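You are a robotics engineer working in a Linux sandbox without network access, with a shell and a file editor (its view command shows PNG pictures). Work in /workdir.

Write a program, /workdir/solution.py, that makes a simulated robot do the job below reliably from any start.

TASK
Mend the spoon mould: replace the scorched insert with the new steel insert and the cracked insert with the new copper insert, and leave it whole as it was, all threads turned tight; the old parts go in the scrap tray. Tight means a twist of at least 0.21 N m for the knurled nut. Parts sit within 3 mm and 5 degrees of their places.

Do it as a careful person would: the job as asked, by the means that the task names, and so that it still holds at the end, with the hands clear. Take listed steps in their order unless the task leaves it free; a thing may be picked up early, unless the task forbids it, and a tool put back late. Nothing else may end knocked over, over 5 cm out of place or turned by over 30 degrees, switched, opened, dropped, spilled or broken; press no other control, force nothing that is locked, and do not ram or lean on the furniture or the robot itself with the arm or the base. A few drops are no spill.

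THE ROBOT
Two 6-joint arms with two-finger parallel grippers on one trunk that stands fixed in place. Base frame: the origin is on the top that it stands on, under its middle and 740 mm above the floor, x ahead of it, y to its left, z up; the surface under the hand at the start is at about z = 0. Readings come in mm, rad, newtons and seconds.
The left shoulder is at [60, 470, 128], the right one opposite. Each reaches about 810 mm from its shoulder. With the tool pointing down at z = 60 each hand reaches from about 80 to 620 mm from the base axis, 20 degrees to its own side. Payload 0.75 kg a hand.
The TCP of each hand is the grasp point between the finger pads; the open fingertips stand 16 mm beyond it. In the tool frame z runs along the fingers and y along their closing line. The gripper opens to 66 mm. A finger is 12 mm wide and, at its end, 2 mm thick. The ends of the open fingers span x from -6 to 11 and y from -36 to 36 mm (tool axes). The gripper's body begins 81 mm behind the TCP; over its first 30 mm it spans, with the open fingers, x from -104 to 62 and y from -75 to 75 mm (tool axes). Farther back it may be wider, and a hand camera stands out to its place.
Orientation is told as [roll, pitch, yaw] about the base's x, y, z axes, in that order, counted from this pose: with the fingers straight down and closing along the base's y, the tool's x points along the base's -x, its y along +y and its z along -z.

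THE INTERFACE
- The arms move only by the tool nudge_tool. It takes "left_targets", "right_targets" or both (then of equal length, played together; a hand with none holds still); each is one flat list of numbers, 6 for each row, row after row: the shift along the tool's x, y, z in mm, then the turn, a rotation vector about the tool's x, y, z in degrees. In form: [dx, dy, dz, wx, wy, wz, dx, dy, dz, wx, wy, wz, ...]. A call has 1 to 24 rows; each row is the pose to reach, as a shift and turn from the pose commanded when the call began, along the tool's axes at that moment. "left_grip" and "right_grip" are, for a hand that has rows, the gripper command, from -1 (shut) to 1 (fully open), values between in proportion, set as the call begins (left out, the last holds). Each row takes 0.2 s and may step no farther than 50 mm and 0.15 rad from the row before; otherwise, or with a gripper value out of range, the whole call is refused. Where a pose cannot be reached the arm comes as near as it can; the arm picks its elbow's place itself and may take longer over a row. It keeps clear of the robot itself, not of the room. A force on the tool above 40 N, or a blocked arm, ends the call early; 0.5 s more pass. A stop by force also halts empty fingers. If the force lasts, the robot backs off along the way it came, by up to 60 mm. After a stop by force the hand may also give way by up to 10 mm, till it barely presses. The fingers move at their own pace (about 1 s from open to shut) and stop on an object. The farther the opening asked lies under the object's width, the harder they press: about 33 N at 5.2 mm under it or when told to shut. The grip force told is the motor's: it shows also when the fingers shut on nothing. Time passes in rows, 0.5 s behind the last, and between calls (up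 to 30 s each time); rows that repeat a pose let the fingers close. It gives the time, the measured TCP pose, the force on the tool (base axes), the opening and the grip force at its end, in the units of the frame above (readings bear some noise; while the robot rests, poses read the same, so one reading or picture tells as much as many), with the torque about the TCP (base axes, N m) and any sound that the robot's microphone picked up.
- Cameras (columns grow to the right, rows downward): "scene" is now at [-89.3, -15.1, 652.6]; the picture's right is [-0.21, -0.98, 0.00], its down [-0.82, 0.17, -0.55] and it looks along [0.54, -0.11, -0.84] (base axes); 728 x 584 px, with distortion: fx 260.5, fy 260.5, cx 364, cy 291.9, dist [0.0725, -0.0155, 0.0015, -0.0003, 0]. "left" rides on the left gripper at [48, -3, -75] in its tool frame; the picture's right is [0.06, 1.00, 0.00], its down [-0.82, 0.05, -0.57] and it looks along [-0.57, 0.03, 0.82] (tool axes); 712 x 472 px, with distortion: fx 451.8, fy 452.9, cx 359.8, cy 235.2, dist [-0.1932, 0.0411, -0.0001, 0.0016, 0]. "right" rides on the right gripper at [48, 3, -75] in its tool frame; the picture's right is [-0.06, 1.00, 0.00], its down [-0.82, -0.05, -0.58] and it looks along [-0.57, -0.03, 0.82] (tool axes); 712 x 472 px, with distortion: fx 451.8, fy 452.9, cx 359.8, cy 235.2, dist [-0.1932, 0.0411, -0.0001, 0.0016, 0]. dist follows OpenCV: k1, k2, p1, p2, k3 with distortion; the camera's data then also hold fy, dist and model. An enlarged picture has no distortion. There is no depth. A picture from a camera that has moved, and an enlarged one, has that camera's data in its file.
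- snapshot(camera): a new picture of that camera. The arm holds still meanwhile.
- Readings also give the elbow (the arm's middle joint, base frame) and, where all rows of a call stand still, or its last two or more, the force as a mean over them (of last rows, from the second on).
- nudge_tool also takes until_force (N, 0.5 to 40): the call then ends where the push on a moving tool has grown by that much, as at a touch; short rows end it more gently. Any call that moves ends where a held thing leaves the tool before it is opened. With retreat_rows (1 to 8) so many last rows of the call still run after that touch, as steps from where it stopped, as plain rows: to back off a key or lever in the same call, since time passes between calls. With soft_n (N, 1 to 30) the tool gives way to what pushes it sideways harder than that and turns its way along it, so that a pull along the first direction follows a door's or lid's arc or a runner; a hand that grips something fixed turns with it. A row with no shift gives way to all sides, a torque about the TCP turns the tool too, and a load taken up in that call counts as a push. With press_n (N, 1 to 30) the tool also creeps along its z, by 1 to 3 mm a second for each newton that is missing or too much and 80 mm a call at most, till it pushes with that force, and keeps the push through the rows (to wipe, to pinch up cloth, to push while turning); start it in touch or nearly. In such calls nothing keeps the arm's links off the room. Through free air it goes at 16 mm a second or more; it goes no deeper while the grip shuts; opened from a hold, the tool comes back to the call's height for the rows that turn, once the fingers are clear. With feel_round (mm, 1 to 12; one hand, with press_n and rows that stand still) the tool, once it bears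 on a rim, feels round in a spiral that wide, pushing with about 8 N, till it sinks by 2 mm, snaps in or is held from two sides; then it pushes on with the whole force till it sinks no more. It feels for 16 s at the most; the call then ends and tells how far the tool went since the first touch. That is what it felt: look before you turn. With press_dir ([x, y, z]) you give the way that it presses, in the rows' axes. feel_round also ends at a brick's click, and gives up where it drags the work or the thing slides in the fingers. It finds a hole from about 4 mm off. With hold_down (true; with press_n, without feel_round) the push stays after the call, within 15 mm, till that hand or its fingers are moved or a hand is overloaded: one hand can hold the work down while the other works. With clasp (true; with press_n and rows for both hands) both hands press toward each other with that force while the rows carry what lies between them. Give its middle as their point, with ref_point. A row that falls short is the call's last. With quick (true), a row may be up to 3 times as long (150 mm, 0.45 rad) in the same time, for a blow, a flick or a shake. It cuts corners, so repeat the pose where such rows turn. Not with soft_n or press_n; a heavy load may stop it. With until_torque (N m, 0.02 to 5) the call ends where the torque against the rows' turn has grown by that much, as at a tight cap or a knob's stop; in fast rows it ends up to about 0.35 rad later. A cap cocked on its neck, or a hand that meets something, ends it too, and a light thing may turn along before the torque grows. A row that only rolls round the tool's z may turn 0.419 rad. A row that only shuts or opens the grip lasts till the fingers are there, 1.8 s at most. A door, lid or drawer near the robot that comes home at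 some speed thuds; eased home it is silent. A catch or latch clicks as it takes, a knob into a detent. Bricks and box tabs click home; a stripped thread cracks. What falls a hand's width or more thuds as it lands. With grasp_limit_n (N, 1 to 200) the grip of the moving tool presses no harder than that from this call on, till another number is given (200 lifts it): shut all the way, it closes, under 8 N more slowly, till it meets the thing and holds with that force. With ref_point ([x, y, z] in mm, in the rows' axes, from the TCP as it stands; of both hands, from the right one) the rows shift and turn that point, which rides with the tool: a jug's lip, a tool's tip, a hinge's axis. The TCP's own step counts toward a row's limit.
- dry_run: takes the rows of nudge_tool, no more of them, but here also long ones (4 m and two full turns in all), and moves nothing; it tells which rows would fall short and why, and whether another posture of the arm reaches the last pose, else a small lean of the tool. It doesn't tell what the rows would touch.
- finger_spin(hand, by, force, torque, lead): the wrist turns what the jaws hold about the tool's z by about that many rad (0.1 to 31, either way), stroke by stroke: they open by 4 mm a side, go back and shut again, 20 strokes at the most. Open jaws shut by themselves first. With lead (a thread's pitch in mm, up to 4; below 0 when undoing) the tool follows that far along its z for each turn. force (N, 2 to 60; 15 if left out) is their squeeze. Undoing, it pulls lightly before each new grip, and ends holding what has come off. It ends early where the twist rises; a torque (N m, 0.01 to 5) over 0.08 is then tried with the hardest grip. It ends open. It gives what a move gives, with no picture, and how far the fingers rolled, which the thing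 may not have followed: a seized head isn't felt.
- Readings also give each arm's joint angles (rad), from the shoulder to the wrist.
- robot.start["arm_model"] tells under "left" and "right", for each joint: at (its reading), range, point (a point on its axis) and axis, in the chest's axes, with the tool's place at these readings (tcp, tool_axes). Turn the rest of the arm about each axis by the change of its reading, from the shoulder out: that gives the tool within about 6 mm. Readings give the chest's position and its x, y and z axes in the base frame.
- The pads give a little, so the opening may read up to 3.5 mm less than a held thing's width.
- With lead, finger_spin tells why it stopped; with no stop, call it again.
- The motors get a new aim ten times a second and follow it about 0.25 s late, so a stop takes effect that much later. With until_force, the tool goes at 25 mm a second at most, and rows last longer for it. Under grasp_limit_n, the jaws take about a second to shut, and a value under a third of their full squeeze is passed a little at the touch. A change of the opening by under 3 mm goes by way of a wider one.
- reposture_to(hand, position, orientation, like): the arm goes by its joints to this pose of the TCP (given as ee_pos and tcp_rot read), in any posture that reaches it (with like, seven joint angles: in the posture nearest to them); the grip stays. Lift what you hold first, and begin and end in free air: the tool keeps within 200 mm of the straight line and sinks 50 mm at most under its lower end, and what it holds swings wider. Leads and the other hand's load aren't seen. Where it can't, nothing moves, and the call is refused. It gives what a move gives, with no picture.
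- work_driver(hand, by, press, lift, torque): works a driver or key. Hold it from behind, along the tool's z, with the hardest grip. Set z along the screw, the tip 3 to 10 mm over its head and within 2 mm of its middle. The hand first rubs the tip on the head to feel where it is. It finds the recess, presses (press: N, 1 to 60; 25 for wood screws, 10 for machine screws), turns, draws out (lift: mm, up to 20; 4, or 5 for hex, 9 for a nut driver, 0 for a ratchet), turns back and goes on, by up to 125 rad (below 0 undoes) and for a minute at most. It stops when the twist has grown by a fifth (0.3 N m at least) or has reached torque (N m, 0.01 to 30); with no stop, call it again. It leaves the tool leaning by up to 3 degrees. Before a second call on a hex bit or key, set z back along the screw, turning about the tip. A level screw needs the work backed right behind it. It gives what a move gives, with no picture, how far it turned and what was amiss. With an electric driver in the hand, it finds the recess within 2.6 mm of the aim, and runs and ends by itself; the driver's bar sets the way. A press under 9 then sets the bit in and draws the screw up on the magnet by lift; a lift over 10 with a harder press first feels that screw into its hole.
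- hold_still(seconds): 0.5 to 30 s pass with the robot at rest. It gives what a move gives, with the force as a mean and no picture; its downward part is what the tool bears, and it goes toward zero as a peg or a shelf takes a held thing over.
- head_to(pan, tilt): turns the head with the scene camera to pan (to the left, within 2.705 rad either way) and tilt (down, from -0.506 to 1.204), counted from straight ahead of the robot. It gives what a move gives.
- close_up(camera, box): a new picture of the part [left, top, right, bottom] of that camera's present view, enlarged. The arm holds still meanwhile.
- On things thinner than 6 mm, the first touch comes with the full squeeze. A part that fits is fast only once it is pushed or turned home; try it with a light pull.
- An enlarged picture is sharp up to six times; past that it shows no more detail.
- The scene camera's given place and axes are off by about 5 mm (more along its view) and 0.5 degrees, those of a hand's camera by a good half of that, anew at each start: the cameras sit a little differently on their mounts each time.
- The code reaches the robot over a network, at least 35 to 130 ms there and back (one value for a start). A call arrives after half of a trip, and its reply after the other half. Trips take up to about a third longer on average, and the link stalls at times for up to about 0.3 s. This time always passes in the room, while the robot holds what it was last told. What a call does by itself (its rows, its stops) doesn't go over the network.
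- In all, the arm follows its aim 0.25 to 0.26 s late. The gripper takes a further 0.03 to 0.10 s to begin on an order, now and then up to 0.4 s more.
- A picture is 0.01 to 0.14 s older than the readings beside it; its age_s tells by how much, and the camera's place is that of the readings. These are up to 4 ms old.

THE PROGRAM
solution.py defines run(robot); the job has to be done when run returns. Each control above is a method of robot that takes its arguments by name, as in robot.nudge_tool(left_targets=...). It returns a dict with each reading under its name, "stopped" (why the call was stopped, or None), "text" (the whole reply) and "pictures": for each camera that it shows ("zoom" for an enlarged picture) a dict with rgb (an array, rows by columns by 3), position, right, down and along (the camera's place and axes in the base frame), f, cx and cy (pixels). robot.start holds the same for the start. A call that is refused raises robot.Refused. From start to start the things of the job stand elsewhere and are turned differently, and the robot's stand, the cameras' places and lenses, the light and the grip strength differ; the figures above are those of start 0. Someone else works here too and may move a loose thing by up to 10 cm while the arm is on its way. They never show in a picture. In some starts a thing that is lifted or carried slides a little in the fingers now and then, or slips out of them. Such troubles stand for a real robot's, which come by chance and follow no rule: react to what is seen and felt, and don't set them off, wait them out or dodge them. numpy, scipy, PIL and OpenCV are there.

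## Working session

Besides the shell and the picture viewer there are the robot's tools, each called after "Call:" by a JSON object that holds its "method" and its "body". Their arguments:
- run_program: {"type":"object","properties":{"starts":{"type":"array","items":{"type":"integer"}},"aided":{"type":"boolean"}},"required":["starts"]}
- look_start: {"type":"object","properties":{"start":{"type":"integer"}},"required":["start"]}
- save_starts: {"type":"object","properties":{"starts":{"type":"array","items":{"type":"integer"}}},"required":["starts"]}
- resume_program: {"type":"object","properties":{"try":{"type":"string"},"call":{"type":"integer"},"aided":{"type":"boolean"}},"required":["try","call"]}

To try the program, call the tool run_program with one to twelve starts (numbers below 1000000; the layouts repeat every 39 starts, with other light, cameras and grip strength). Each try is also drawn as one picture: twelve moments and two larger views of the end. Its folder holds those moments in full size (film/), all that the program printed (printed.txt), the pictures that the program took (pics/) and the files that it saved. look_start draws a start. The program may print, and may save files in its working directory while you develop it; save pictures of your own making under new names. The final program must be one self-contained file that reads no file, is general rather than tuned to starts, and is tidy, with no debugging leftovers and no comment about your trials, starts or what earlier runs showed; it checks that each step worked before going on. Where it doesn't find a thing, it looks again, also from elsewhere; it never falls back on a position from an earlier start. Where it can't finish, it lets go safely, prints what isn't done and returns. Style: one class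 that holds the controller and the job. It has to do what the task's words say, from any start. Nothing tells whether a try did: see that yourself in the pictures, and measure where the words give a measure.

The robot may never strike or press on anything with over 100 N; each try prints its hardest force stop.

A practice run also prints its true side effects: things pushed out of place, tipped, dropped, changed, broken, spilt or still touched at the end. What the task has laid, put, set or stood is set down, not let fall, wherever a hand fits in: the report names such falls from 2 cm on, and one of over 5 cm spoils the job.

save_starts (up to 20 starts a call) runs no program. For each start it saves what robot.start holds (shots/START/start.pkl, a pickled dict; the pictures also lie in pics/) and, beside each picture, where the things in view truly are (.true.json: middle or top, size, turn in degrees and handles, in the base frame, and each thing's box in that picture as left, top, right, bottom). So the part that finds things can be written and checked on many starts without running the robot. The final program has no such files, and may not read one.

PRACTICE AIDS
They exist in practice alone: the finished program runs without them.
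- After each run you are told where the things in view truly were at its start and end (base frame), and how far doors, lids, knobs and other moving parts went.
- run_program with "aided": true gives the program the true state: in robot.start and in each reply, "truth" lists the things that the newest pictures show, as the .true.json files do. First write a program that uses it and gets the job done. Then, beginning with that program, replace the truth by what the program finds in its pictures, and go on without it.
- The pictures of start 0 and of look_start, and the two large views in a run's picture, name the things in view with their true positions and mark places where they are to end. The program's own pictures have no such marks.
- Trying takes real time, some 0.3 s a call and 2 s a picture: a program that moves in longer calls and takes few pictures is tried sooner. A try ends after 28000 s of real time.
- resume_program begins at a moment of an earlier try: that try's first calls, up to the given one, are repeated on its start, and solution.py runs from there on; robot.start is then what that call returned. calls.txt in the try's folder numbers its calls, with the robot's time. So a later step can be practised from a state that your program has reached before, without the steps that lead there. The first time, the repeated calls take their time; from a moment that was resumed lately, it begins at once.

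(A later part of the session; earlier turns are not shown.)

Call:
{"method": "run_program", "body": {"starts": [117,118,121,122,124,126,127,128,130,131,132,133], "aided": true}}

```text
start 117: the program ran to its end; ended at 1465 s after 1043 calls; force stops 0; side effects: none; picture: runs/033_start117/film.png
truly, at the start (base frame, mm): mould bolster middle [307.0, -136.0, 45.0], turned -80.0 degrees; steel insert middle [464.0, 136.0, 11.0], turned 76.0 degrees; copper insert middle [172.0, 106.0, 15.0], turned -114.0 degrees; retainer frame middle [307.0, -136.0, 43.0], turned -80.0 degrees; sprue plate middle [307.0, -136.0, 63.0], turned -80.0 degrees; knurled nut middle [290.0, -36.0, 75.0], turned -80.0 degrees; knurled nut middle [324.0, -237.0, 75.0], turned -80.0 degrees; mould scrap top [301.0, -399.0, 10.0], turned -89.0 degrees; red spoon case middle [367.0, 350.0, 10.0], turned 178.0 degrees; yellow spoon case middle [488.0, 310.0, 10.0], turned -174.0 degrees; green spoon case middle [627.0, 410.0, 10.0], turned 172.0 degrees; scrap tray middle [301.0, -399.0, 21.0], turned -89.0 degrees; service board middle [298.0, -164.0, 3.0], turned -89.0 degrees; mould leaflet middle [509.0, -171.0, 133.0], turned -90.0 degrees
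truly, at the end (base frame, mm): mould bolster middle [306.0, -137.0, 45.0], turned -81.0 degrees; steel insert middle [299.0, -94.0, 39.0], turned -81.0 degrees; copper insert middle [313.0, -179.0, 39.0], turned -81.0 degrees; retainer frame middle [306.0, -137.0, 43.0], turned -81.0 degrees; sprue plate middle [306.0, -137.0, 63.0], turned -80.0 degrees; knurled nut middle [289.0, -36.0, 75.0], turned 81.0 degrees; knurled nut middle [323.0, -237.0, 75.0], turned -93.0 degrees; scorched insert middle [269.0, -401.0, 21.0], turned -89.0 degrees; cracked insert middle [333.0, -398.0, 21.0], turned -89.0 degrees; mould scrap top [301.0, -400.0, 10.0], turned -89.0 degrees; scrap tray middle [301.0, -400.0, 21.0], turned -89.0 degrees; red spoon case middle [367.0, 350.0, 10.0], turned 178.0 degrees; yellow spoon case middle [488.0, 310.0, 10.0], turned -174.0 degrees; blue t-shirt middle [331.0, -701.0, 22.0], its own corners (two of the hem, then the upper outer ends) [[490.0, -810.0, 40.0], [221.0, -801.0, 34.0], [174.0, -678.0, 20.0], [469.0, -655.0, 36.0]], the middle of its top edge [296.0, -576.0, 44.0], 23% lying open; laundry basket middle [335.0, -700.0, 25.0], turned -90.0 degrees; service board middle [297.0, -165.0, 3.0], turned -89.0 degrees
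While fitting the steel insert: dropped on purpose.
While fitting the steel insert: dropped on purpose.
While fitting the retainer frame: dropped on purpose.
While fitting the retainer frame: the right hand has met something.
While fitting the right nut: the right hand has met something.
The mould is mended.
calls 1043 clock 1462.9 real 2753

start 118: the program ran to its end; ended at 1850 s after 1258 calls; force stops 0; side effects: none; picture: runs/033_start118/film.png
truly, at the start (base frame, mm): mould bolster middle [294.0, -140.0, 45.0], turned -99.0 degrees; steel insert middle [214.0, 147.0, 17.0], turned 175.0 degrees; copper insert middle [255.0, 50.0, 17.0], turned -130.0 degrees; retainer frame middle [294.0, -140.0, 43.0], turned -99.0 degrees; sprue plate middle [294.0, -140.0, 63.0], turned -99.0 degrees; knurled nut middle [311.0, -40.0, 75.0], turned -99.0 degrees; knurled nut middle [278.0, -241.0, 75.0], turned -99.0 degrees; mould scrap top [289.0, -359.0, 10.0], turned -93.0 degrees; scrap tray middle [289.0, -359.0, 21.0], turned -93.0 degrees; red spoon case middle [367.0, 350.0, 10.0], turned 178.0 degrees; yellow spoon case middle [488.0, 310.0, 10.0], turned -174.0 degrees; mould leaflet middle [544.0, -265.0, 133.0], turned -86.0 degrees; service board middle [301.0, -124.0, 3.0], turned -93.0 degrees; green spoon case middle [627.0, 410.0, 10.0], turned 172.0 degrees; blue t-shirt middle [331.0, -700.0, 22.0], its own corners (two of the hem, then the upper outer ends) [[491.0, -810.0, 40.0], [221.0, -801.0, 34.0], [174.0, -678.0, 20.0], [469.0, -654.0, 36.0]], the middle of its top edge [297.0, -576.0, 44.0], 23% lying open; laundry basket middle [335.0, -700.0, 25.0], turned -90.0 degrees
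truly, at the end (base frame, mm): mould bolster middle [295.0, -138.0, 45.0], turned -99.0 degrees; steel insert middle [303.0, -96.0, 39.0], turned -99.0 degrees; copper insert middle [288.0, -181.0, 39.0], turned -99.0 degrees; retainer frame middle [295.0, -139.0, 43.0], turned -99.0 degrees; sprue plate middle [296.0, -138.0, 63.0], turned -100.0 degrees; knurled nut middle [312.0, -38.0, 75.0], turned -64.0 degrees; knurled nut middle [278.0, -239.0, 75.0], turned 8.0 degrees; scorched insert middle [256.0, -356.0, 21.0], turned -93.0 degrees; cracked insert middle [321.0, -361.0, 21.0], turned -93.0 degrees; mould scrap top [290.0, -357.0, 10.0], turned -93.0 degrees; scrap tray middle [290.0, -357.0, 21.0], turned -93.0 degrees; red spoon case middle [367.0, 350.0, 10.0], turned 178.0 degrees; yellow spoon case middle [488.0, 310.0, 10.0], turned -174.0 degrees; mould leaflet middle [544.0, -265.0, 133.0], turned -86.0 degrees; blue t-shirt middle [331.0, -700.0, 22.0], its own corners (two of the hem, then the upper outer ends) [[491.0, -810.0, 40.0], [221.0, -801.0, 34.0], [174.0, -678.0, 20.0], [469.0, -654.0, 36.0]], the middle of its top edge [297.0, -576.0, 44.0], 23% lying open; laundry basket middle [335.0, -700.0, 25.0], turned -90.0 degrees
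While scrapping the scorched insert: dropped on purpose.
While scrapping the scorched insert: dropped on purpose.
While scrapping the scorched insert: the scorched insert can't be set upright.
While scrapping the scorched insert: dropped on purpose.
While scrapping the scorched insert: dropped on purpose.
The mould is mended.
calls 1258 clock 1848.2 real 3319

start 121: the program ran to its end; ended at 1322 s after 998 calls; force stops 0; side effects: none; picture: runs/033_start121/film.png
truly, at the start (base frame, mm): mould bolster middle [308.0, -42.0, 45.0], turned -97.0 degrees; steel insert middle [346.0, 193.0, 17.0], turned -174.0 degrees; copper insert middle [148.0, -83.0, 15.0], turned -23.0 degrees; retainer frame middle [308.0, -42.0, 43.0], turned -97.0 degrees; sprue plate middle [308.0, -42.0, 63.0], turned -97.0 degrees; knurled nut middle [320.0, 59.0, 75.0], turned -97.0 degrees; knurled nut middle [295.0, -144.0, 75.0], turned -97.0 degrees; mould scrap top [249.0, -326.0, 10.0], turned -97.0 degrees; red spoon case middle [367.0, 400.0, 10.0], turned 178.0 degrees; yellow spoon case middle [488.0, 360.0, 10.0], turned -174.0 degrees; blue t-shirt middle [331.0, -651.0, 22.0], its own corners (two of the hem, then the upper outer ends) [[490.0, -760.0, 40.0], [221.0, -751.0, 34.0], [174.0, -628.0, 20.0], [469.0, -605.0, 36.0]], the middle of its top edge [296.0, -526.0, 44.0], 23% lying open; laundry basket middle [335.0, -650.0, 25.0], turned -90.0 degrees; scrap tray middle [249.0, -326.0, 21.0], turned -97.0 degrees; green spoon case middle [627.0, 460.0, 10.0], turned 172.0 degrees; mould leaflet middle [546.0, -217.0, 133.0], turned -94.0 degrees; service board middle [278.0, -92.0, 3.0], turned -97.0 degrees
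truly, at the end (base frame, mm): mould bolster middle [308.0, -41.0, 45.0], turned -97.0 degrees; retainer frame middle [308.0, -40.0, 43.0], turned -97.0 degrees; sprue plate middle [308.0, -41.0, 63.0], turned -97.0 degrees; knurled nut middle [320.0, 60.0, 75.0], turned -23.0 degrees; knurled nut middle [295.0, -142.0, 75.0], turned 180.0 degrees; scorched insert middle [216.0, -320.0, 21.0], turned -97.0 degrees; cracked insert middle [282.0, -328.0, 21.0], turned -97.0 degrees; mould scrap top [250.0, -324.0, 10.0], turned -97.0 degrees; red spoon case middle [367.0, 400.0, 10.0], turned 178.0 degrees; scrap tray middle [250.0, -324.0, 21.0], turned -97.0 degrees; blue t-shirt middle [331.0, -651.0, 22.0], its own corners (two of the hem, then the upper outer ends) [[490.0, -760.0, 40.0], [221.0, -751.0, 34.0], [174.0, -628.0, 20.0], [469.0, -605.0, 36.0]], the middle of its top edge [296.0, -526.0, 44.0], 23% lying open; yellow spoon case middle [488.0, 360.0, 10.0], turned -174.0 degrees; laundry basket middle [335.0, -650.0, 25.0], turned -90.0 degrees; mould leaflet middle [546.0, -217.0, 133.0], turned -94.0 degrees; green spoon case middle [627.0, 460.0, 10.0], turned 172.0 degrees; service board middle [278.0, -92.0, 3.0], turned -97.0 degrees
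While making room: dropped on purpose.
The mould is mended.
calls 998 clock 1319.9 real 2569

start 122: the program ran to its end; ended at 1637 s after 1238 calls; force stops 0; side effects: none; picture: runs/033_start122/film.png
truly, at the start (base frame, mm): mould bolster middle [300.0, -137.0, 45.0], turned -85.0 degrees; steel insert middle [266.0, 207.0, 16.0], turned -116.0 degrees; copper insert middle [387.0, 72.0, 17.0], turned -168.0 degrees; retainer frame middle [300.0, -137.0, 43.0], turned -85.0 degrees; sprue plate middle [300.0, -137.0, 63.0], turned -85.0 degrees; knurled nut middle [292.0, -35.0, 75.0], turned -85.0 degrees; knurled nut middle [308.0, -238.0, 75.0], turned -85.0 degrees; mould scrap top [294.0, -356.0, 10.0], turned -89.0 degrees; scrap tray middle [294.0, -356.0, 21.0], turned -89.0 degrees; red spoon case middle [367.0, 350.0, 10.0], turned 178.0 degrees; yellow spoon case middle [488.0, 310.0, 10.0], turned -174.0 degrees; green spoon case middle [627.0, 410.0, 10.0], turned 172.0 degrees; blue t-shirt middle [331.0, -701.0, 22.0], its own corners (two of the hem, then the upper outer ends) [[490.0, -810.0, 40.0], [221.0, -801.0, 34.0], [174.0, -678.0, 20.0], [469.0, -655.0, 36.0]], the middle of its top edge [296.0, -576.0, 44.0], 23% lying open; laundry basket middle [335.0, -700.0, 25.0], turned -90.0 degrees; service board middle [290.0, -121.0, 3.0], turned -89.0 degrees
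truly, at the end (base frame, mm): mould bolster middle [300.0, -136.0, 45.0], turned -85.0 degrees; steel insert middle [297.0, -93.0, 39.0], turned -85.0 degrees; copper insert middle [304.0, -179.0, 39.0], turned -85.0 degrees; retainer frame middle [300.0, -136.0, 43.0], turned -85.0 degrees; sprue plate middle [300.0, -136.0, 63.0], turned -85.0 degrees; knurled nut middle [292.0, -34.0, 75.0], turned 129.0 degrees; knurled nut middle [308.0, -238.0, 75.0], turned -39.0 degrees; scorched insert middle [261.0, -356.0, 21.0], turned -89.0 degrees; cracked insert middle [325.0, -355.0, 21.0], turned -89.0 degrees; mould scrap top [294.0, -355.0, 10.0], turned -89.0 degrees; scrap tray middle [294.0, -355.0, 21.0], turned -89.0 degrees; red spoon case middle [367.0, 350.0, 10.0], turned 178.0 degrees; yellow spoon case middle [488.0, 310.0, 10.0], turned -174.0 degrees; blue t-shirt middle [331.0, -701.0, 22.0], its own corners (two of the hem, then the upper outer ends) [[490.0, -810.0, 40.0], [221.0, -801.0, 34.0], [174.0, -678.0, 20.0], [469.0, -655.0, 36.0]], the middle of its top edge [296.0, -576.0, 44.0], 23% lying open; laundry basket middle [335.0, -700.0, 25.0], turned -90.0 degrees; green spoon case middle [627.0, 410.0, 10.0], turned 172.0 degrees
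While taking off the left nut: dropped on purpose.
While taking off the retainer frame: dropped on purpose.
While taking off the retainer frame: dropped on purpose.
While fitting the steel insert: dropped on purpose.
While fitting the copper insert: the mould is not where it was.
While fitting the copper insert: the mould is not where it was.
While fitting the copper insert: the mould is not where it was.
While fitting the copper insert: the mould is not where it was.
While fitting the copper insert: the mould is not where it was.
While fitting the copper insert: the mould is not where it was.
The mould is mended.
calls 1238 clock 1635.1 real 2890

start 124: the program ran to its end; ended at 1532 s after 758 calls; force stops 0; side effects: mould worn0 was dropped, not set down; picture: runs/033_start124/film.png
truly, at the start (base frame, mm): mould bolster middle [254.0, -105.0, 45.0], turned -98.0 degrees; steel insert middle [385.0, 19.0, 17.0], turned -18.0 degrees; copper insert middle [368.0, -64.0, 17.0], turned 93.0 degrees; retainer frame middle [254.0, -105.0, 43.0], turned -98.0 degrees; sprue plate middle [254.0, -105.0, 63.0], turned -98.0 degrees; knurled nut middle [268.0, -3.0, 75.0], turned -98.0 degrees; knurled nut middle [241.0, -206.0, 75.0], turned -98.0 degrees; mould scrap top [261.0, -362.0, 10.0], turned -97.0 degrees; red spoon case middle [367.0, 400.0, 10.0], turned 178.0 degrees; yellow spoon case middle [488.0, 360.0, 10.0], turned -174.0 degrees; scrap tray middle [261.0, -362.0, 21.0], turned -97.0 degrees; blue t-shirt middle [331.0, -651.0, 22.0], its own corners (two of the hem, then the upper outer ends) [[490.0, -760.0, 40.0], [221.0, -751.0, 34.0], [174.0, -628.0, 20.0], [469.0, -605.0, 36.0]], the middle of its top edge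 [296.0, -526.0, 44.0], 23% lying open; laundry basket middle [335.0, -650.0, 25.0], turned -90.0 degrees; green spoon case middle [627.0, 460.0, 10.0], turned 172.0 degrees; service board middle [288.0, -129.0, 3.0], turned -97.0 degrees
truly, at the end (base frame, mm): mould bolster middle [254.0, -105.0, 45.0], turned -98.0 degrees; steel insert middle [385.0, 19.0, 17.0], turned -18.0 degrees; copper insert middle [130.0, 93.0, 34.0], turned 164.0 degrees; retainer frame middle [22.0, -210.0, 8.0], turned -89.0 degrees; sprue plate middle [121.0, -108.0, 13.0], turned -90.0 degrees; knurled nut middle [112.0, -279.0, 9.0], turned -150.0 degrees; knurled nut middle [323.0, -239.0, 15.0], turned -15.0 degrees; scorched insert middle [318.0, -147.0, 17.0], turned -98.0 degrees; cracked insert middle [249.0, -147.0, 39.0], turned -98.0 degrees; mould scrap top [258.0, -385.0, 10.0], turned -95.0 degrees; scrap tray middle [258.0, -385.0, 21.0], turned -95.0 degrees; red spoon case middle [367.0, 400.0, 10.0], turned 178.0 degrees; blue t-shirt middle [331.0, -651.0, 22.0], its own corners (two of the hem, then the upper outer ends) [[490.0, -760.0, 40.0], [221.0, -751.0, 34.0], [174.0, -628.0, 20.0], [469.0, -605.0, 36.0]], the middle of its top edge [296.0, -526.0, 44.0], 23% lying open; laundry basket middle [335.0, -650.0, 25.0], turned -90.0 degrees; yellow spoon case middle [488.0, 360.0, 10.0], turned -174.0 degrees; service board middle [288.0, -129.0, 3.0], turned -97.0 degrees
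While taking off the left nut: dropped on purpose.
solution.py:1732: UserWarning: Gimbal lock detected. Setting third angle to zero since it is not possible to uniquely determine all angles.
  self.take(part, *grasp)
While taking off the left nut: the left nut is not where it was.
While scrapping the scorched insert: dropped on purpose.
While scrapping the scorched insert: dropped on purpose.
While scrapping the scorched insert: the scorched insert met something on its spot.
While scrapping the scorched insert: dropped on purpose.
While scrapping the scorched insert: the scorched insert is not where it was.
While scrapping the scorched insert: the fingers did not close on the scorched insert.
While scrapping the scorched insert: the fingers did not close on the scorched insert.
While scrapping the scorched insert: the scorched insert is not where it was.
While scrapping the scorched insert: the scorched insert is not where it was.
While scrapping the scorched insert: the scorched insert is not where it was.
Not done: scrapping the scorched insert, fitting the steel insert, scrapping the cracked insert, fitting the copper insert, fitting the retainer frame, fitting the sprue plate, fitting the left nut, fitting the right nut, running the left nut down, running the right nut down, turning the right nut snug, tightening the left nut, tightening the right nut, the last check
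calls 758 clock 1532.2 real 2932

start 126: the program ran to its end; ended at 1534 s after 1050 calls; force stops 0; side effects: none; picture: runs/033_start126/film.png
truly, at the start (base frame, mm): mould bolster middle [292.0, -84.0, 45.0], turned -100.0 degrees; steel insert middle [197.0, 169.0, 15.0], turned -120.0 degrees; copper insert middle [400.0, 169.0, 17.0], turned 154.0 degrees; retainer frame middle [292.0, -84.0, 43.0], turned -100.0 degrees; sprue plate middle [292.0, -84.0, 63.0], turned -100.0 degrees; knurled nut middle [310.0, 17.0, 75.0], turned -100.0 degrees; knurled nut middle [274.0, -184.0, 75.0], turned -100.0 degrees; mould scrap top [293.0, -373.0, 10.0], turned -91.0 degrees; mould leaflet middle [534.0, -176.0, 133.0], turned -86.0 degrees; service board middle [299.0, -138.0, 3.0], turned -91.0 degrees; scrap tray middle [293.0, -373.0, 21.0], turned -91.0 degrees; red spoon case middle [367.0, 350.0, 10.0], turned 178.0 degrees; yellow spoon case middle [488.0, 310.0, 10.0], turned -174.0 degrees
truly, at the end (base frame, mm): mould bolster middle [293.0, -84.0, 45.0], turned -100.0 degrees; retainer frame middle [293.0, -84.0, 43.0], turned -100.0 degrees; sprue plate middle [293.0, -85.0, 63.0], turned -100.0 degrees; knurled nut middle [311.0, 16.0, 75.0], turned -166.0 degrees; knurled nut middle [275.0, -185.0, 75.0], turned -98.0 degrees; scorched insert middle [259.0, -376.0, 21.0], turned -92.0 degrees; cracked insert middle [325.0, -376.0, 21.0], turned -92.0 degrees; mould scrap top [293.0, -373.0, 10.0], turned -91.0 degrees; scrap tray middle [293.0, -373.0, 21.0], turned -91.0 degrees; red spoon case middle [367.0, 350.0, 10.0], turned 178.0 degrees; yellow spoon case middle [488.0, 310.0, 10.0], turned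 -174.0 degrees; blue t-shirt middle [331.0, -701.0, 22.0], its own corners (two of the hem, then the upper outer ends) [[490.0, -810.0, 40.0], [221.0, -801.0, 34.0], [174.0, -678.0, 20.0], [469.0, -655.0, 36.0]], the middle of its top edge [296.0, -576.0, 44.0], 23% lying open; laundry basket middle [335.0, -700.0, 25.0], turned -90.0 degrees; service board middle [299.0, -139.0, 3.0], turned -91.0 degrees; mould leaflet middle [534.0, -176.0, 133.0], turned -86.0 degrees; green spoon case middle [627.0, 410.0, 10.0], turned 172.0 degrees
While taking off the left nut: dropped on purpose.
While taking off the left nut: dropped on purpose.
While taking off the left nut: the left nut is not where it was.
While taking off the sprue plate: dropped on purpose.
While taking off the sprue plate: dropped on purpose.
The mould is mended.
calls 1050 clock 1532.2 real 2805

start 127: the program ran to its end; ended at 1312 s after 934 calls; force stops 0; side effects: none; picture: runs/033_start127/film.png
truly, at the start (base frame, mm): mould bolster middle [315.0, -163.0, 45.0], turned -96.0 degrees; steel insert middle [211.0, -89.0, 17.0], turned 110.0 degrees; copper insert middle [317.0, 37.0, 17.0], turned 143.0 degrees; retainer frame middle [315.0, -163.0, 43.0], turned -96.0 degrees; sprue plate middle [315.0, -163.0, 63.0], turned -96.0 degrees; knurled nut middle [325.0, -62.0, 75.0], turned -96.0 degrees; knurled nut middle [306.0, -265.0, 75.0], turned -96.0 degrees; mould scrap top [279.0, -408.0, 10.0], turned -95.0 degrees; red spoon case middle [367.0, 350.0, 10.0], turned 178.0 degrees; yellow spoon case middle [488.0, 310.0, 10.0], turned -174.0 degrees; green spoon case middle [627.0, 410.0, 10.0], turned 172.0 degrees; scrap tray middle [279.0,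 -408.0, 21.0], turned -95.0 degrees; service board middle [301.0, -174.0, 3.0], turned -95.0 degrees
truly, at the end (base frame, mm): mould bolster middle [315.0, -163.0, 45.0], turned -96.0 degrees; steel insert middle [320.0, -120.0, 39.0], turned -95.0 degrees; retainer frame middle [316.0, -162.0, 43.0], turned -96.0 degrees; sprue plate middle [315.0, -162.0, 63.0], turned -96.0 degrees; knurled nut middle [325.0, -61.0, 75.0], turned -86.0 degrees; knurled nut middle [306.0, -265.0, 75.0], turned -158.0 degrees; scorched insert middle [247.0, -405.0, 21.0], turned -95.0 degrees; cracked insert middle [311.0, -410.0, 21.0], turned -95.0 degrees; mould scrap top [279.0, -408.0, 10.0], turned -95.0 degrees; scrap tray middle [279.0, -408.0, 21.0], turned -95.0 degrees; red spoon case middle [367.0, 350.0, 10.0], turned 178.0 degrees; yellow spoon case middle [488.0, 310.0, 10.0], turned -174.0 degrees; blue t-shirt middle [331.0, -700.0, 22.0], its own corners (two of the hem, then the upper outer ends) [[491.0, -810.0, 40.0], [221.0, -801.0, 34.0], [174.0, -678.0, 20.0], [469.0, -654.0, 36.0]], the middle of its top edge [297.0, -576.0, 44.0], 23% lying open; laundry basket middle [335.0, -700.0, 25.0], turned -90.0 degrees; service board middle [301.0, -173.0, 3.0], turned -95.0 degrees; green spoon case middle [627.0, 410.0, 10.0], turned 172.0 degrees
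While taking off the left nut: dropped on purpose.
While scrapping the scorched insert: dropped on purpose.
The mould is mended.
calls 934 clock 1310.0 real 2547

start 128: the program ran to its end; ended at 1303 s after 979 calls; force stops 0; side effects: none; picture: runs/033_start128/film.png
truly, at the start (base frame, mm): mould bolster middle [305.0, -133.0, 45.0], turned -100.0 degrees; steel insert middle [222.0, 111.0, 17.0], turned 24.0 degrees; copper insert middle [198.0, 9.0, 16.0], turned 145.0 degrees; retainer frame middle [305.0, -133.0, 43.0], turned -100.0 degrees; sprue plate middle [305.0, -133.0, 63.0], turned -100.0 degrees; knurled nut middle [322.0, -33.0, 75.0], turned -100.0 degrees; knurled nut middle [287.0, -234.0, 75.0], turned -100.0 degrees; mould scrap top [283.0, -351.0, 10.0], turned -93.0 degrees; scrap tray middle [283.0, -351.0, 21.0], turned -93.0 degrees; red spoon case middle [367.0, 350.0, 10.0], turned 178.0 degrees; yellow spoon case middle [488.0, 310.0, 10.0], turned -174.0 degrees; mould leaflet middle [540.0, -216.0, 133.0], turned -93.0 degrees; green spoon case middle [627.0, 410.0, 10.0], turned 172.0 degrees; service board middle [297.0, -116.0, 3.0], turned -93.0 degrees
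truly, at the end (base frame, mm): mould bolster middle [304.0, -135.0, 45.0], turned -100.0 degrees; steel insert middle [312.0, -92.0, 39.0], turned -100.0 degrees; copper insert middle [297.0, -177.0, 39.0], turned -100.0 degrees; retainer frame middle [304.0, -134.0, 43.0], turned -100.0 degrees; sprue plate middle [303.0, -135.0, 63.0], turned -100.0 degrees; knurled nut middle [321.0, -34.0, 75.0], turned -125.0 degrees; knurled nut middle [286.0, -235.0, 75.0], turned 98.0 degrees; scorched insert middle [250.0, -350.0, 21.0], turned -94.0 degrees; cracked insert middle [313.0, -353.0, 21.0], turned -93.0 degrees; mould scrap top [283.0, -352.0, 10.0], turned -93.0 degrees; scrap tray middle [283.0, -352.0, 21.0], turned -93.0 degrees; red spoon case middle [367.0, 350.0, 10.0], turned 178.0 degrees; yellow spoon case middle [488.0, 310.0, 10.0], turned -174.0 degrees; blue t-shirt middle [331.0, -700.0, 22.0], its own corners (two of the hem, then the upper outer ends) [[491.0, -810.0, 40.0], [221.0, -801.0, 34.0], [174.0, -678.0, 20.0], [469.0, -654.0, 36.0]], the middle of its top edge [297.0, -576.0, 44.0], 23% lying open; laundry basket middle [335.0, -700.0, 25.0], turned -90.0 degrees; mould leaflet middle [540.0, -216.0, 133.0], turned -93.0 degrees
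While taking off the retainer frame: dropped on purpose.
While fitting the copper insert: dropped on purpose.
The mould is mended.
calls 979 clock 1301.8 real 2464

start 130: the program ran to its end; ended at 1752 s after 1457 calls; force stops 0; side effects: none; picture: runs/033_start130/film.png
truly, at the start (base frame, mm): mould bolster middle [296.0, -105.0, 45.0], turned -96.0 degrees; steel insert middle [217.0, 154.0, 17.0], turned 104.0 degrees; copper insert middle [396.0, 104.0, 17.0], turned 58.0 degrees; retainer frame middle [296.0, -105.0, 43.0], turned -96.0 degrees; sprue plate middle [296.0, -105.0, 63.0], turned -96.0 degrees; knurled nut middle [306.0, -3.0, 75.0], turned -96.0 degrees; knurled nut middle [285.0, -206.0, 75.0], turned -96.0 degrees; mould scrap top [304.0, -354.0, 10.0], turned -91.0 degrees; service board middle [309.0, -119.0, 3.0], turned -91.0 degrees; mould leaflet middle [555.0, -109.0, 133.0], turned -88.0 degrees; scrap tray middle [304.0, -354.0, 21.0], turned -91.0 degrees; red spoon case middle [367.0, 350.0, 10.0], turned 178.0 degrees; yellow spoon case middle [488.0, 310.0, 10.0], turned -174.0 degrees
truly, at the end (base frame, mm): mould bolster middle [297.0, -103.0, 45.0], turned -96.0 degrees; steel insert middle [302.0, -61.0, 39.0], turned -96.0 degrees; copper insert middle [292.0, -146.0, 39.0], turned -96.0 degrees; retainer frame middle [297.0, -103.0, 43.0], turned -96.0 degrees; sprue plate middle [297.0, -103.0, 63.0], turned -96.0 degrees; knurled nut middle [307.0, -2.0, 75.0], turned 46.0 degrees; knurled nut middle [286.0, -205.0, 75.0], turned -29.0 degrees; scorched insert middle [271.0, -353.0, 21.0], turned -90.0 degrees; cracked insert middle [327.0, -356.0, 21.0], turned 89.0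 degrees; mould scrap top [305.0, -353.0, 10.0], turned -91.0 degrees; scrap tray middle [305.0, -353.0, 21.0], turned -91.0 degrees; red spoon case middle [367.0, 350.0, 10.0], turned 178.0 degrees; yellow spoon case middle [488.0, 310.0, 10.0], turned -174.0 degrees; blue t-shirt middle [331.0, -700.0, 22.0], its own corners (two of the hem, then the upper outer ends) [[491.0, -810.0, 40.0], [221.0, -801.0, 34.0], [174.0, -678.0, 20.0], [469.0, -654.0, 36.0]], the middle of its top edge [297.0, -576.0, 44.0], 23% lying open; laundry basket middle [335.0, -700.0, 25.0], turned -90.0 degrees; service board middle [310.0, -118.0, 3.0], turned -91.0 degrees
While taking off the retainer frame: dropped on purpose.
While scrapping the cracked insert: dropped on purpose.
While fitting the retainer frame: dropped on purpose.
While fitting the retainer frame: dropped on purpose.
While fitting the sprue plate: the sprue plate does not go into its seat.
The mould is mended.
calls 1457 clock 1750.5 real 3184

start 131: the program ran to its end; ended at 535 s after 425 calls; force stops 0; side effects: none; picture: runs/033_start131/film.png
truly, at the start (base frame, mm): mould bolster middle [318.0, -108.0, 45.0], turned -87.0 degrees; steel insert middle [195.0, -28.0, 16.0], turned 162.0 degrees; copper insert middle [183.0, 108.0, 15.0], turned 149.0 degrees; retainer frame middle [318.0, -108.0, 43.0], turned -87.0 degrees; sprue plate middle [318.0, -108.0, 63.0], turned -87.0 degrees; knurled nut middle [314.0, -6.0, 75.0], turned -87.0 degrees; knurled nut middle [323.0, -210.0, 75.0], turned -87.0 degrees; mould scrap top [326.0, -392.0, 10.0], turned -87.0 degrees; scrap tray middle [326.0, -392.0, 21.0], turned -87.0 degrees; red spoon case middle [367.0,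 350.0, 10.0], turned 178.0 degrees; yellow spoon case middle [488.0, 310.0, 10.0], turned -174.0 degrees; green spoon case middle [627.0, 410.0, 10.0], turned 172.0 degrees; service board middle [313.0, -157.0, 3.0], turned -87.0 degrees; mould leaflet middle [552.0, -117.0, 133.0], turned -88.0 degrees; blue t-shirt middle [331.0, -701.0, 22.0], its own corners (two of the hem, then the upper outer ends) [[490.0, -810.0, 40.0], [221.0, -801.0, 34.0], [174.0, -678.0, 20.0], [469.0, -655.0, 36.0]], the middle of its top edge [296.0, -576.0, 44.0], 23% lying open; laundry basket middle [335.0, -700.0, 25.0], turned -90.0 degrees
truly, at the end (base frame, mm): mould bolster middle [318.0, -108.0, 46.0], turned -88.0 degrees; steel insert middle [195.0, -28.0, 16.0], turned 162.0 degrees; copper insert middle [183.0, 108.0, 15.0], turned 149.0 degrees; retainer frame middle [32.0, -212.0, 8.0], turned -90.0 degrees; sprue plate middle [163.0, -240.0, 13.0], turned -90.0 degrees; knurled nut middle [260.0, -281.0, 15.0], turned -64.0 degrees; knurled nut middle [351.0, -280.0, 15.0], turned -64.0 degrees; scorched insert middle [316.0, -65.0, 39.0], turned -88.0 degrees; cracked insert middle [320.0, -151.0, 39.0], turned -87.0 degrees; mould scrap top [326.0, -392.0, 10.0], turned -87.0 degrees; scrap tray middle [326.0, -392.0, 21.0], turned -87.0 degrees; red spoon case middle [367.0, 350.0, 10.0], turned 178.0 degrees; yellow spoon case middle [488.0, 310.0, 10.0], turned -174.0 degrees; blue t-shirt middle [331.0, -701.0, 22.0], its own corners (two of the hem, then the upper outer ends) [[490.0, -810.0, 40.0], [221.0, -801.0, 34.0], [174.0, -678.0, 20.0], [469.0, -655.0, 36.0]], the middle of its top edge [296.0, -576.0, 44.0], 23% lying open; laundry basket middle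 [335.0, -700.0, 25.0], turned -90.0 degrees; service board middle [314.0, -157.0, 3.0], turned -87.0 degrees
While taking off the retainer frame: dropped on purpose.
While telling the inserts apart: neither insert looks scorched.
While telling the inserts apart: neither insert looks scorched.
While telling the inserts apart: neither insert looks scorched.
While telling the inserts apart: neither insert looks scorched.
While telling the inserts apart: neither insert looks scorched.
While telling the inserts apart: neither insert looks scorched.
While telling the inserts apart: neither insert looks scorched.
While telling the inserts apart: neither insert looks scorched.
While telling the inserts apart: neither insert looks scorched.
While telling the inserts apart: neither insert looks scorched.
Not done: telling the inserts apart, scrapping the scorched insert, fitting the steel insert, scrapping the cracked insert, fitting the copper insert, fitting the retainer frame, fitting the sprue plate, fitting the left nut, fitting the right nut, running the left nut down, running the right nut down, turning the right nut snug, tightening the left nut, tightening the right nut, the last check
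calls 425 clock 501.9 real 1277

start 132: the program ran to its end; ended at 1393 s after 1020 calls; force stops 0; side effects: none; picture: runs/033_start132/film.png
truly, at the start (base frame, mm): mould bolster middle [324.0, -131.0, 45.0], turned -96.0 degrees; steel insert middle [298.0, 160.0, 16.0], turned -117.0 degrees; copper insert middle [393.0, 118.0, 17.0], turned -20.0 degrees; retainer frame middle [324.0, -131.0, 43.0], turned -96.0 degrees; sprue plate middle [324.0, -131.0, 63.0], turned -96.0 degrees; knurled nut middle [335.0, -29.0, 75.0], turned -96.0 degrees; knurled nut middle [314.0, -232.0, 75.0], turned -96.0 degrees; mould scrap top [302.0, -398.0, 10.0], turned -91.0 degrees; red spoon case middle [367.0, 350.0, 10.0], turned 178.0 degrees; yellow spoon case middle [488.0, 310.0, 10.0], turned -174.0 degrees; green spoon case middle [627.0, 410.0, 10.0], turned 172.0 degrees; scrap tray middle [302.0, -398.0, 21.0], turned -91.0 degrees; service board middle [307.0, -163.0, 3.0], turned -91.0 degrees; mould leaflet middle [557.0, -199.0, 133.0], turned -89.0 degrees
truly, at the end (base frame, mm): mould bolster middle [325.0, -130.0, 45.0], turned -96.0 degrees; copper insert middle [320.0, -173.0, 39.0], turned -96.0 degrees; retainer frame middle [325.0, -130.0, 43.0], turned -96.0 degrees; sprue plate middle [325.0, -130.0, 63.0], turned -96.0 degrees; knurled nut middle [335.0, -29.0, 75.0], turned 89.0 degrees; knurled nut middle [314.0, -232.0, 75.0], turned -114.0 degrees; scorched insert middle [268.0, -395.0, 21.0], turned -92.0 degrees; cracked insert middle [333.0, -398.0, 21.0], turned -91.0 degrees; mould scrap top [302.0, -398.0, 10.0], turned -91.0 degrees; scrap tray middle [302.0, -398.0, 21.0], turned -91.0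 degrees; red spoon case middle [367.0, 350.0, 10.0], turned 178.0 degrees; yellow spoon case middle [488.0, 310.0, 10.0], turned -174.0 degrees; blue t-shirt middle [331.0, -701.0, 22.0], its own corners (two of the hem, then the upper outer ends) [[490.0, -810.0, 40.0], [221.0, -801.0, 34.0], [174.0, -678.0, 20.0], [469.0, -655.0, 36.0]], the middle of its top edge [296.0, -576.0, 44.0], 23% lying open; laundry basket middle [335.0, -700.0, 25.0], turned -90.0 degrees; service board middle [308.0, -163.0, 3.0], turned -91.0 degrees; mould leaflet middle [557.0, -199.0, 133.0], turned -89.0 degrees
While taking off the left nut: dropped on purpose.
While taking off the left nut: the left nut is not where it was.
solution.py:1732: UserWarning: Gimbal lock detected. Setting third angle to zero since it is not possible to uniquely determine all angles.
  self.take(part, *grasp)
While fitting the copper insert: dropped on purpose.
The mould is mended.
calls 1020 clock 1391.7 real 2633

start 133: the program ran to its end; ended at 663 s after 472 calls; force stops 0; side effects: none; picture: runs/033_start133/film.png
truly, at the start (base frame, mm): mould bolster middle [286.0, -79.0, 45.0], turned -91.0 degrees; steel insert middle [124.0, -15.0, 11.0], turned -31.0 degrees; copper insert middle [347.0, 135.0, 17.0], turned 77.0 degrees; retainer frame middle [286.0, -79.0, 43.0], turned -91.0 degrees; sprue plate middle [286.0, -79.0, 63.0], turned -91.0 degrees; knurled nut middle [288.0, 23.0, 75.0], turned -91.0 degrees; knurled nut middle [283.0, -181.0, 75.0], turned -91.0 degrees; mould scrap top [319.0, -359.0, 10.0], turned -86.0 degrees; service board middle [301.0, -125.0, 3.0], turned -86.0 degrees; red spoon case middle [367.0, 350.0, 10.0], turned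 178.0 degrees; scrap tray middle [319.0, -359.0, 21.0], turned -86.0 degrees; yellow spoon case middle [488.0, 310.0, 10.0], turned -174.0 degrees; mould leaflet middle [557.0, -182.0, 133.0], turned -90.0 degrees; green spoon case middle [627.0, 410.0, 10.0], turned 172.0 degrees
truly, at the end (base frame, mm): mould bolster middle [286.0, -79.0, 45.0], turned -91.0 degrees; steel insert middle [287.0, -36.0, 39.0], turned -91.0 degrees; copper insert middle [347.0, 136.0, 17.0], turned 77.0 degrees; retainer frame middle [41.0, -208.0, 8.0], turned -90.0 degrees; sprue plate middle [153.0, -240.0, 13.0], turned -90.0 degrees; knurled nut middle [232.0, 107.0, 15.0], turned 50.0 degrees; knurled nut middle [252.0, -250.0, 15.0], turned -80.0 degrees; scorched insert middle [287.0, -361.0, 21.0], turned -85.0 degrees; cracked insert middle [285.0, -122.0, 39.0], turned -91.0 degrees; mould scrap top [319.0, -359.0, 10.0], turned -86.0 degrees; scrap tray middle [319.0, -359.0, 21.0], turned -86.0 degrees; red spoon case middle [367.0, 350.0, 10.0], turned 178.0 degrees; yellow spoon case middle [488.0, 310.0, 10.0], turned -174.0 degrees; blue t-shirt middle [331.0, -700.0, 22.0], its own corners (two of the hem, then the upper outer ends) [[491.0, -810.0, 40.0], [221.0, -801.0, 34.0], [174.0, -678.0, 20.0], [469.0, -654.0, 36.0]], the middle of its top edge [297.0, -576.0, 44.0], 23% lying open; laundry basket middle [335.0, -700.0, 25.0], turned -90.0 degrees; mould leaflet middle [557.0, -182.0, 133.0], turned -90.0 degrees
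While fitting the steel insert: dropped on purpose.
While fitting the steel insert: the mould is not where it was.
While fitting the steel insert: the mould is not where it was.
While fitting the steel insert: the mould is not where it was.
While fitting the steel insert: the mould is not where it was.
While fitting the steel insert: the mould is not where it was.
While fitting the steel insert: the mould is not where it was.
While fitting the steel insert: the mould is not where it was.
While fitting the steel insert: the mould is not where it was.
While fitting the steel insert: the mould is not where it was.
Not done: fitting the steel insert, scrapping the cracked insert, fitting the copper insert, fitting the retainer frame, fitting the sprue plate, fitting the left nut, fitting the right nut, running the left nut down, running the right nut down, turning the right nut snug, tightening the left nut, tightening the right nut, the last check
calls 472 clock 663.4 real 1409
```

```bash
cd /workdir; ls; ls runs | tail -15; wc -l src/*; cat dev/lib.py; cat dev/build.py
```

```text
dev
m.png
pics
runs
shots
solution.py
src
start0
032_start126
032_start129
032_start134
033_start117
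033_start118
033_start121
033_start122
033_start124
033_start126
033_start127
033_start128
033_start130
033_start131
033_start132
033_start133
  566 src/a_vision.py
  168 src/b_arm.py
  306 src/c_parts.py
  228 src/d_control.py
  780 src/e_job.py
 2048 total
import sys,pickle,json,glob,time,os
exec(''.join(open(f).read() for f in sorted(glob.glob('/workdir/src/[abc]_*.py'))))
np.set_printoptions(suppress=True,precision=1,linewidth=220)
def loadpic(path):
    d=json.load(open(path.replace('.png','.json')));d['rgb']=cv2.imread(path)[:,:,::-1].copy();return make_view(d)
def pic(run,n): return loadpic(glob.glob(f'/workdir/runs/{run}/pics/{n:03d}_*.png')[0])
def draw(view,pieces,screens=(),img=None,col=(255,0,255),k=1):
    if img is None: img=cv2.resize(np.ascontiguousarray(view.rgb[:,:,::-1]),None,fx=k,fy=k,interpolation=cv2.INTER_CUBIC)
    P,_=visible_edges(pieces,view.pose[:3,3],screens)
    for u,v in (pixels_of(view,P)+.5)*k-.5:
        if 0<=u<img.shape[1]-1 and 0<=v<img.shape[0]-1: img[int(round(v)),int(round(u))]=col
    return img
def sheet(ims,cols=3,scale=1,out='/workdir/dev/m.png'):
    h=max(i.shape[0] for i in ims);w=max(i.shape[1] for i in ims);S=np.zeros((h*((len(ims)+cols-1)//cols),w*cols,3),np.uint8)
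    for n,i in enumerate(ims): S[n//cols*h:n//cols*h+i.shape[0],n%cols*w:n%cols*w+i.shape[1]]=i
    cv2.imwrite(out,cv2.resize(S,None,fx=scale,fy=scale,interpolation=cv2.INTER_AREA) if scale!=1 else S)
def label(img,t): cv2.putText(img,str(t),(5,18),0,.55,(0,0,0),3);cv2.putText(img,str(t),(5,18),0,.55,(0,255,255),1);return img
def truepose(t): return shift(*t['centre'][:2],t['centre'][2]-t['size'][2]/2)@turn('z',t['yaw'])
def err(a,b,sym=360): return np.r_[a[:3,3]-b[:3,3],(yaw_of(a)-yaw_of(b)+sym/2)%sym-sym/2]
def runs(prefix): return sorted((os.path.basename(r) for r in glob.glob(f'/workdir/runs/{prefix}_*')),key=lambda r:int(r.split('start')[1]))
def assembled(M): return [(BOLSTER,M),(FRAME,M@shift(z=29)),(PLATE,M@shift(z=45)),(NUT,M@shift(102,0,61)),(NUT,M@shift(-102,0,61))]
def files(run): return [f for f in sorted(glob.glob(f'/workdir/runs/{run}/pics/*.png'),key=lambda f:int(os.path.basename(f).split('_')[0])) if not os.path.basename(f).startswith('000_')]
def collected(run):
    d=pickle.load(open(f'/workdir/runs/{run}/log.pkl','rb'));F=files(run)[1:]
    for r,f in zip(d['rec'],F): r['file']=f
    return d['truth'],{r['tag']:r for r in d['rec']}
"""build.py final | dev [last] [exp] | resume RUN STEP [last] [exp]"""
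import sys,glob,base64,zlib,os
src=''.join(open(f).read() for f in sorted(glob.glob('/workdir/src/[a-z]_*.py')))
a=sys.argv[1:]
if a[0]!='final':
    first,state,base=0,'',0
    if a[0]=='resume':
        first=int(a[2]); f=glob.glob(f'/workdir/runs/{a[1]}/ck_{first:02d}_*.pkl')[0]
        state=base64.b64encode(zlib.compress(open(f,'rb').read())).decode(); base=int(f[:-4].split('_')[-1]); print('try',a[1],'call',base); a=a[2:]
    src+=open('/workdir/dev/suffix.py').read()+f'FIRST,LAST,BASE,STATE={first},{int(a[1]) if len(a)>1 else 99},{base},{state!r}\n'
    if len(a)>2: src+=open(a[2]).read()
compile(src,'solution.py','exec'); open('/workdir/solution.py','w').write(src)
```

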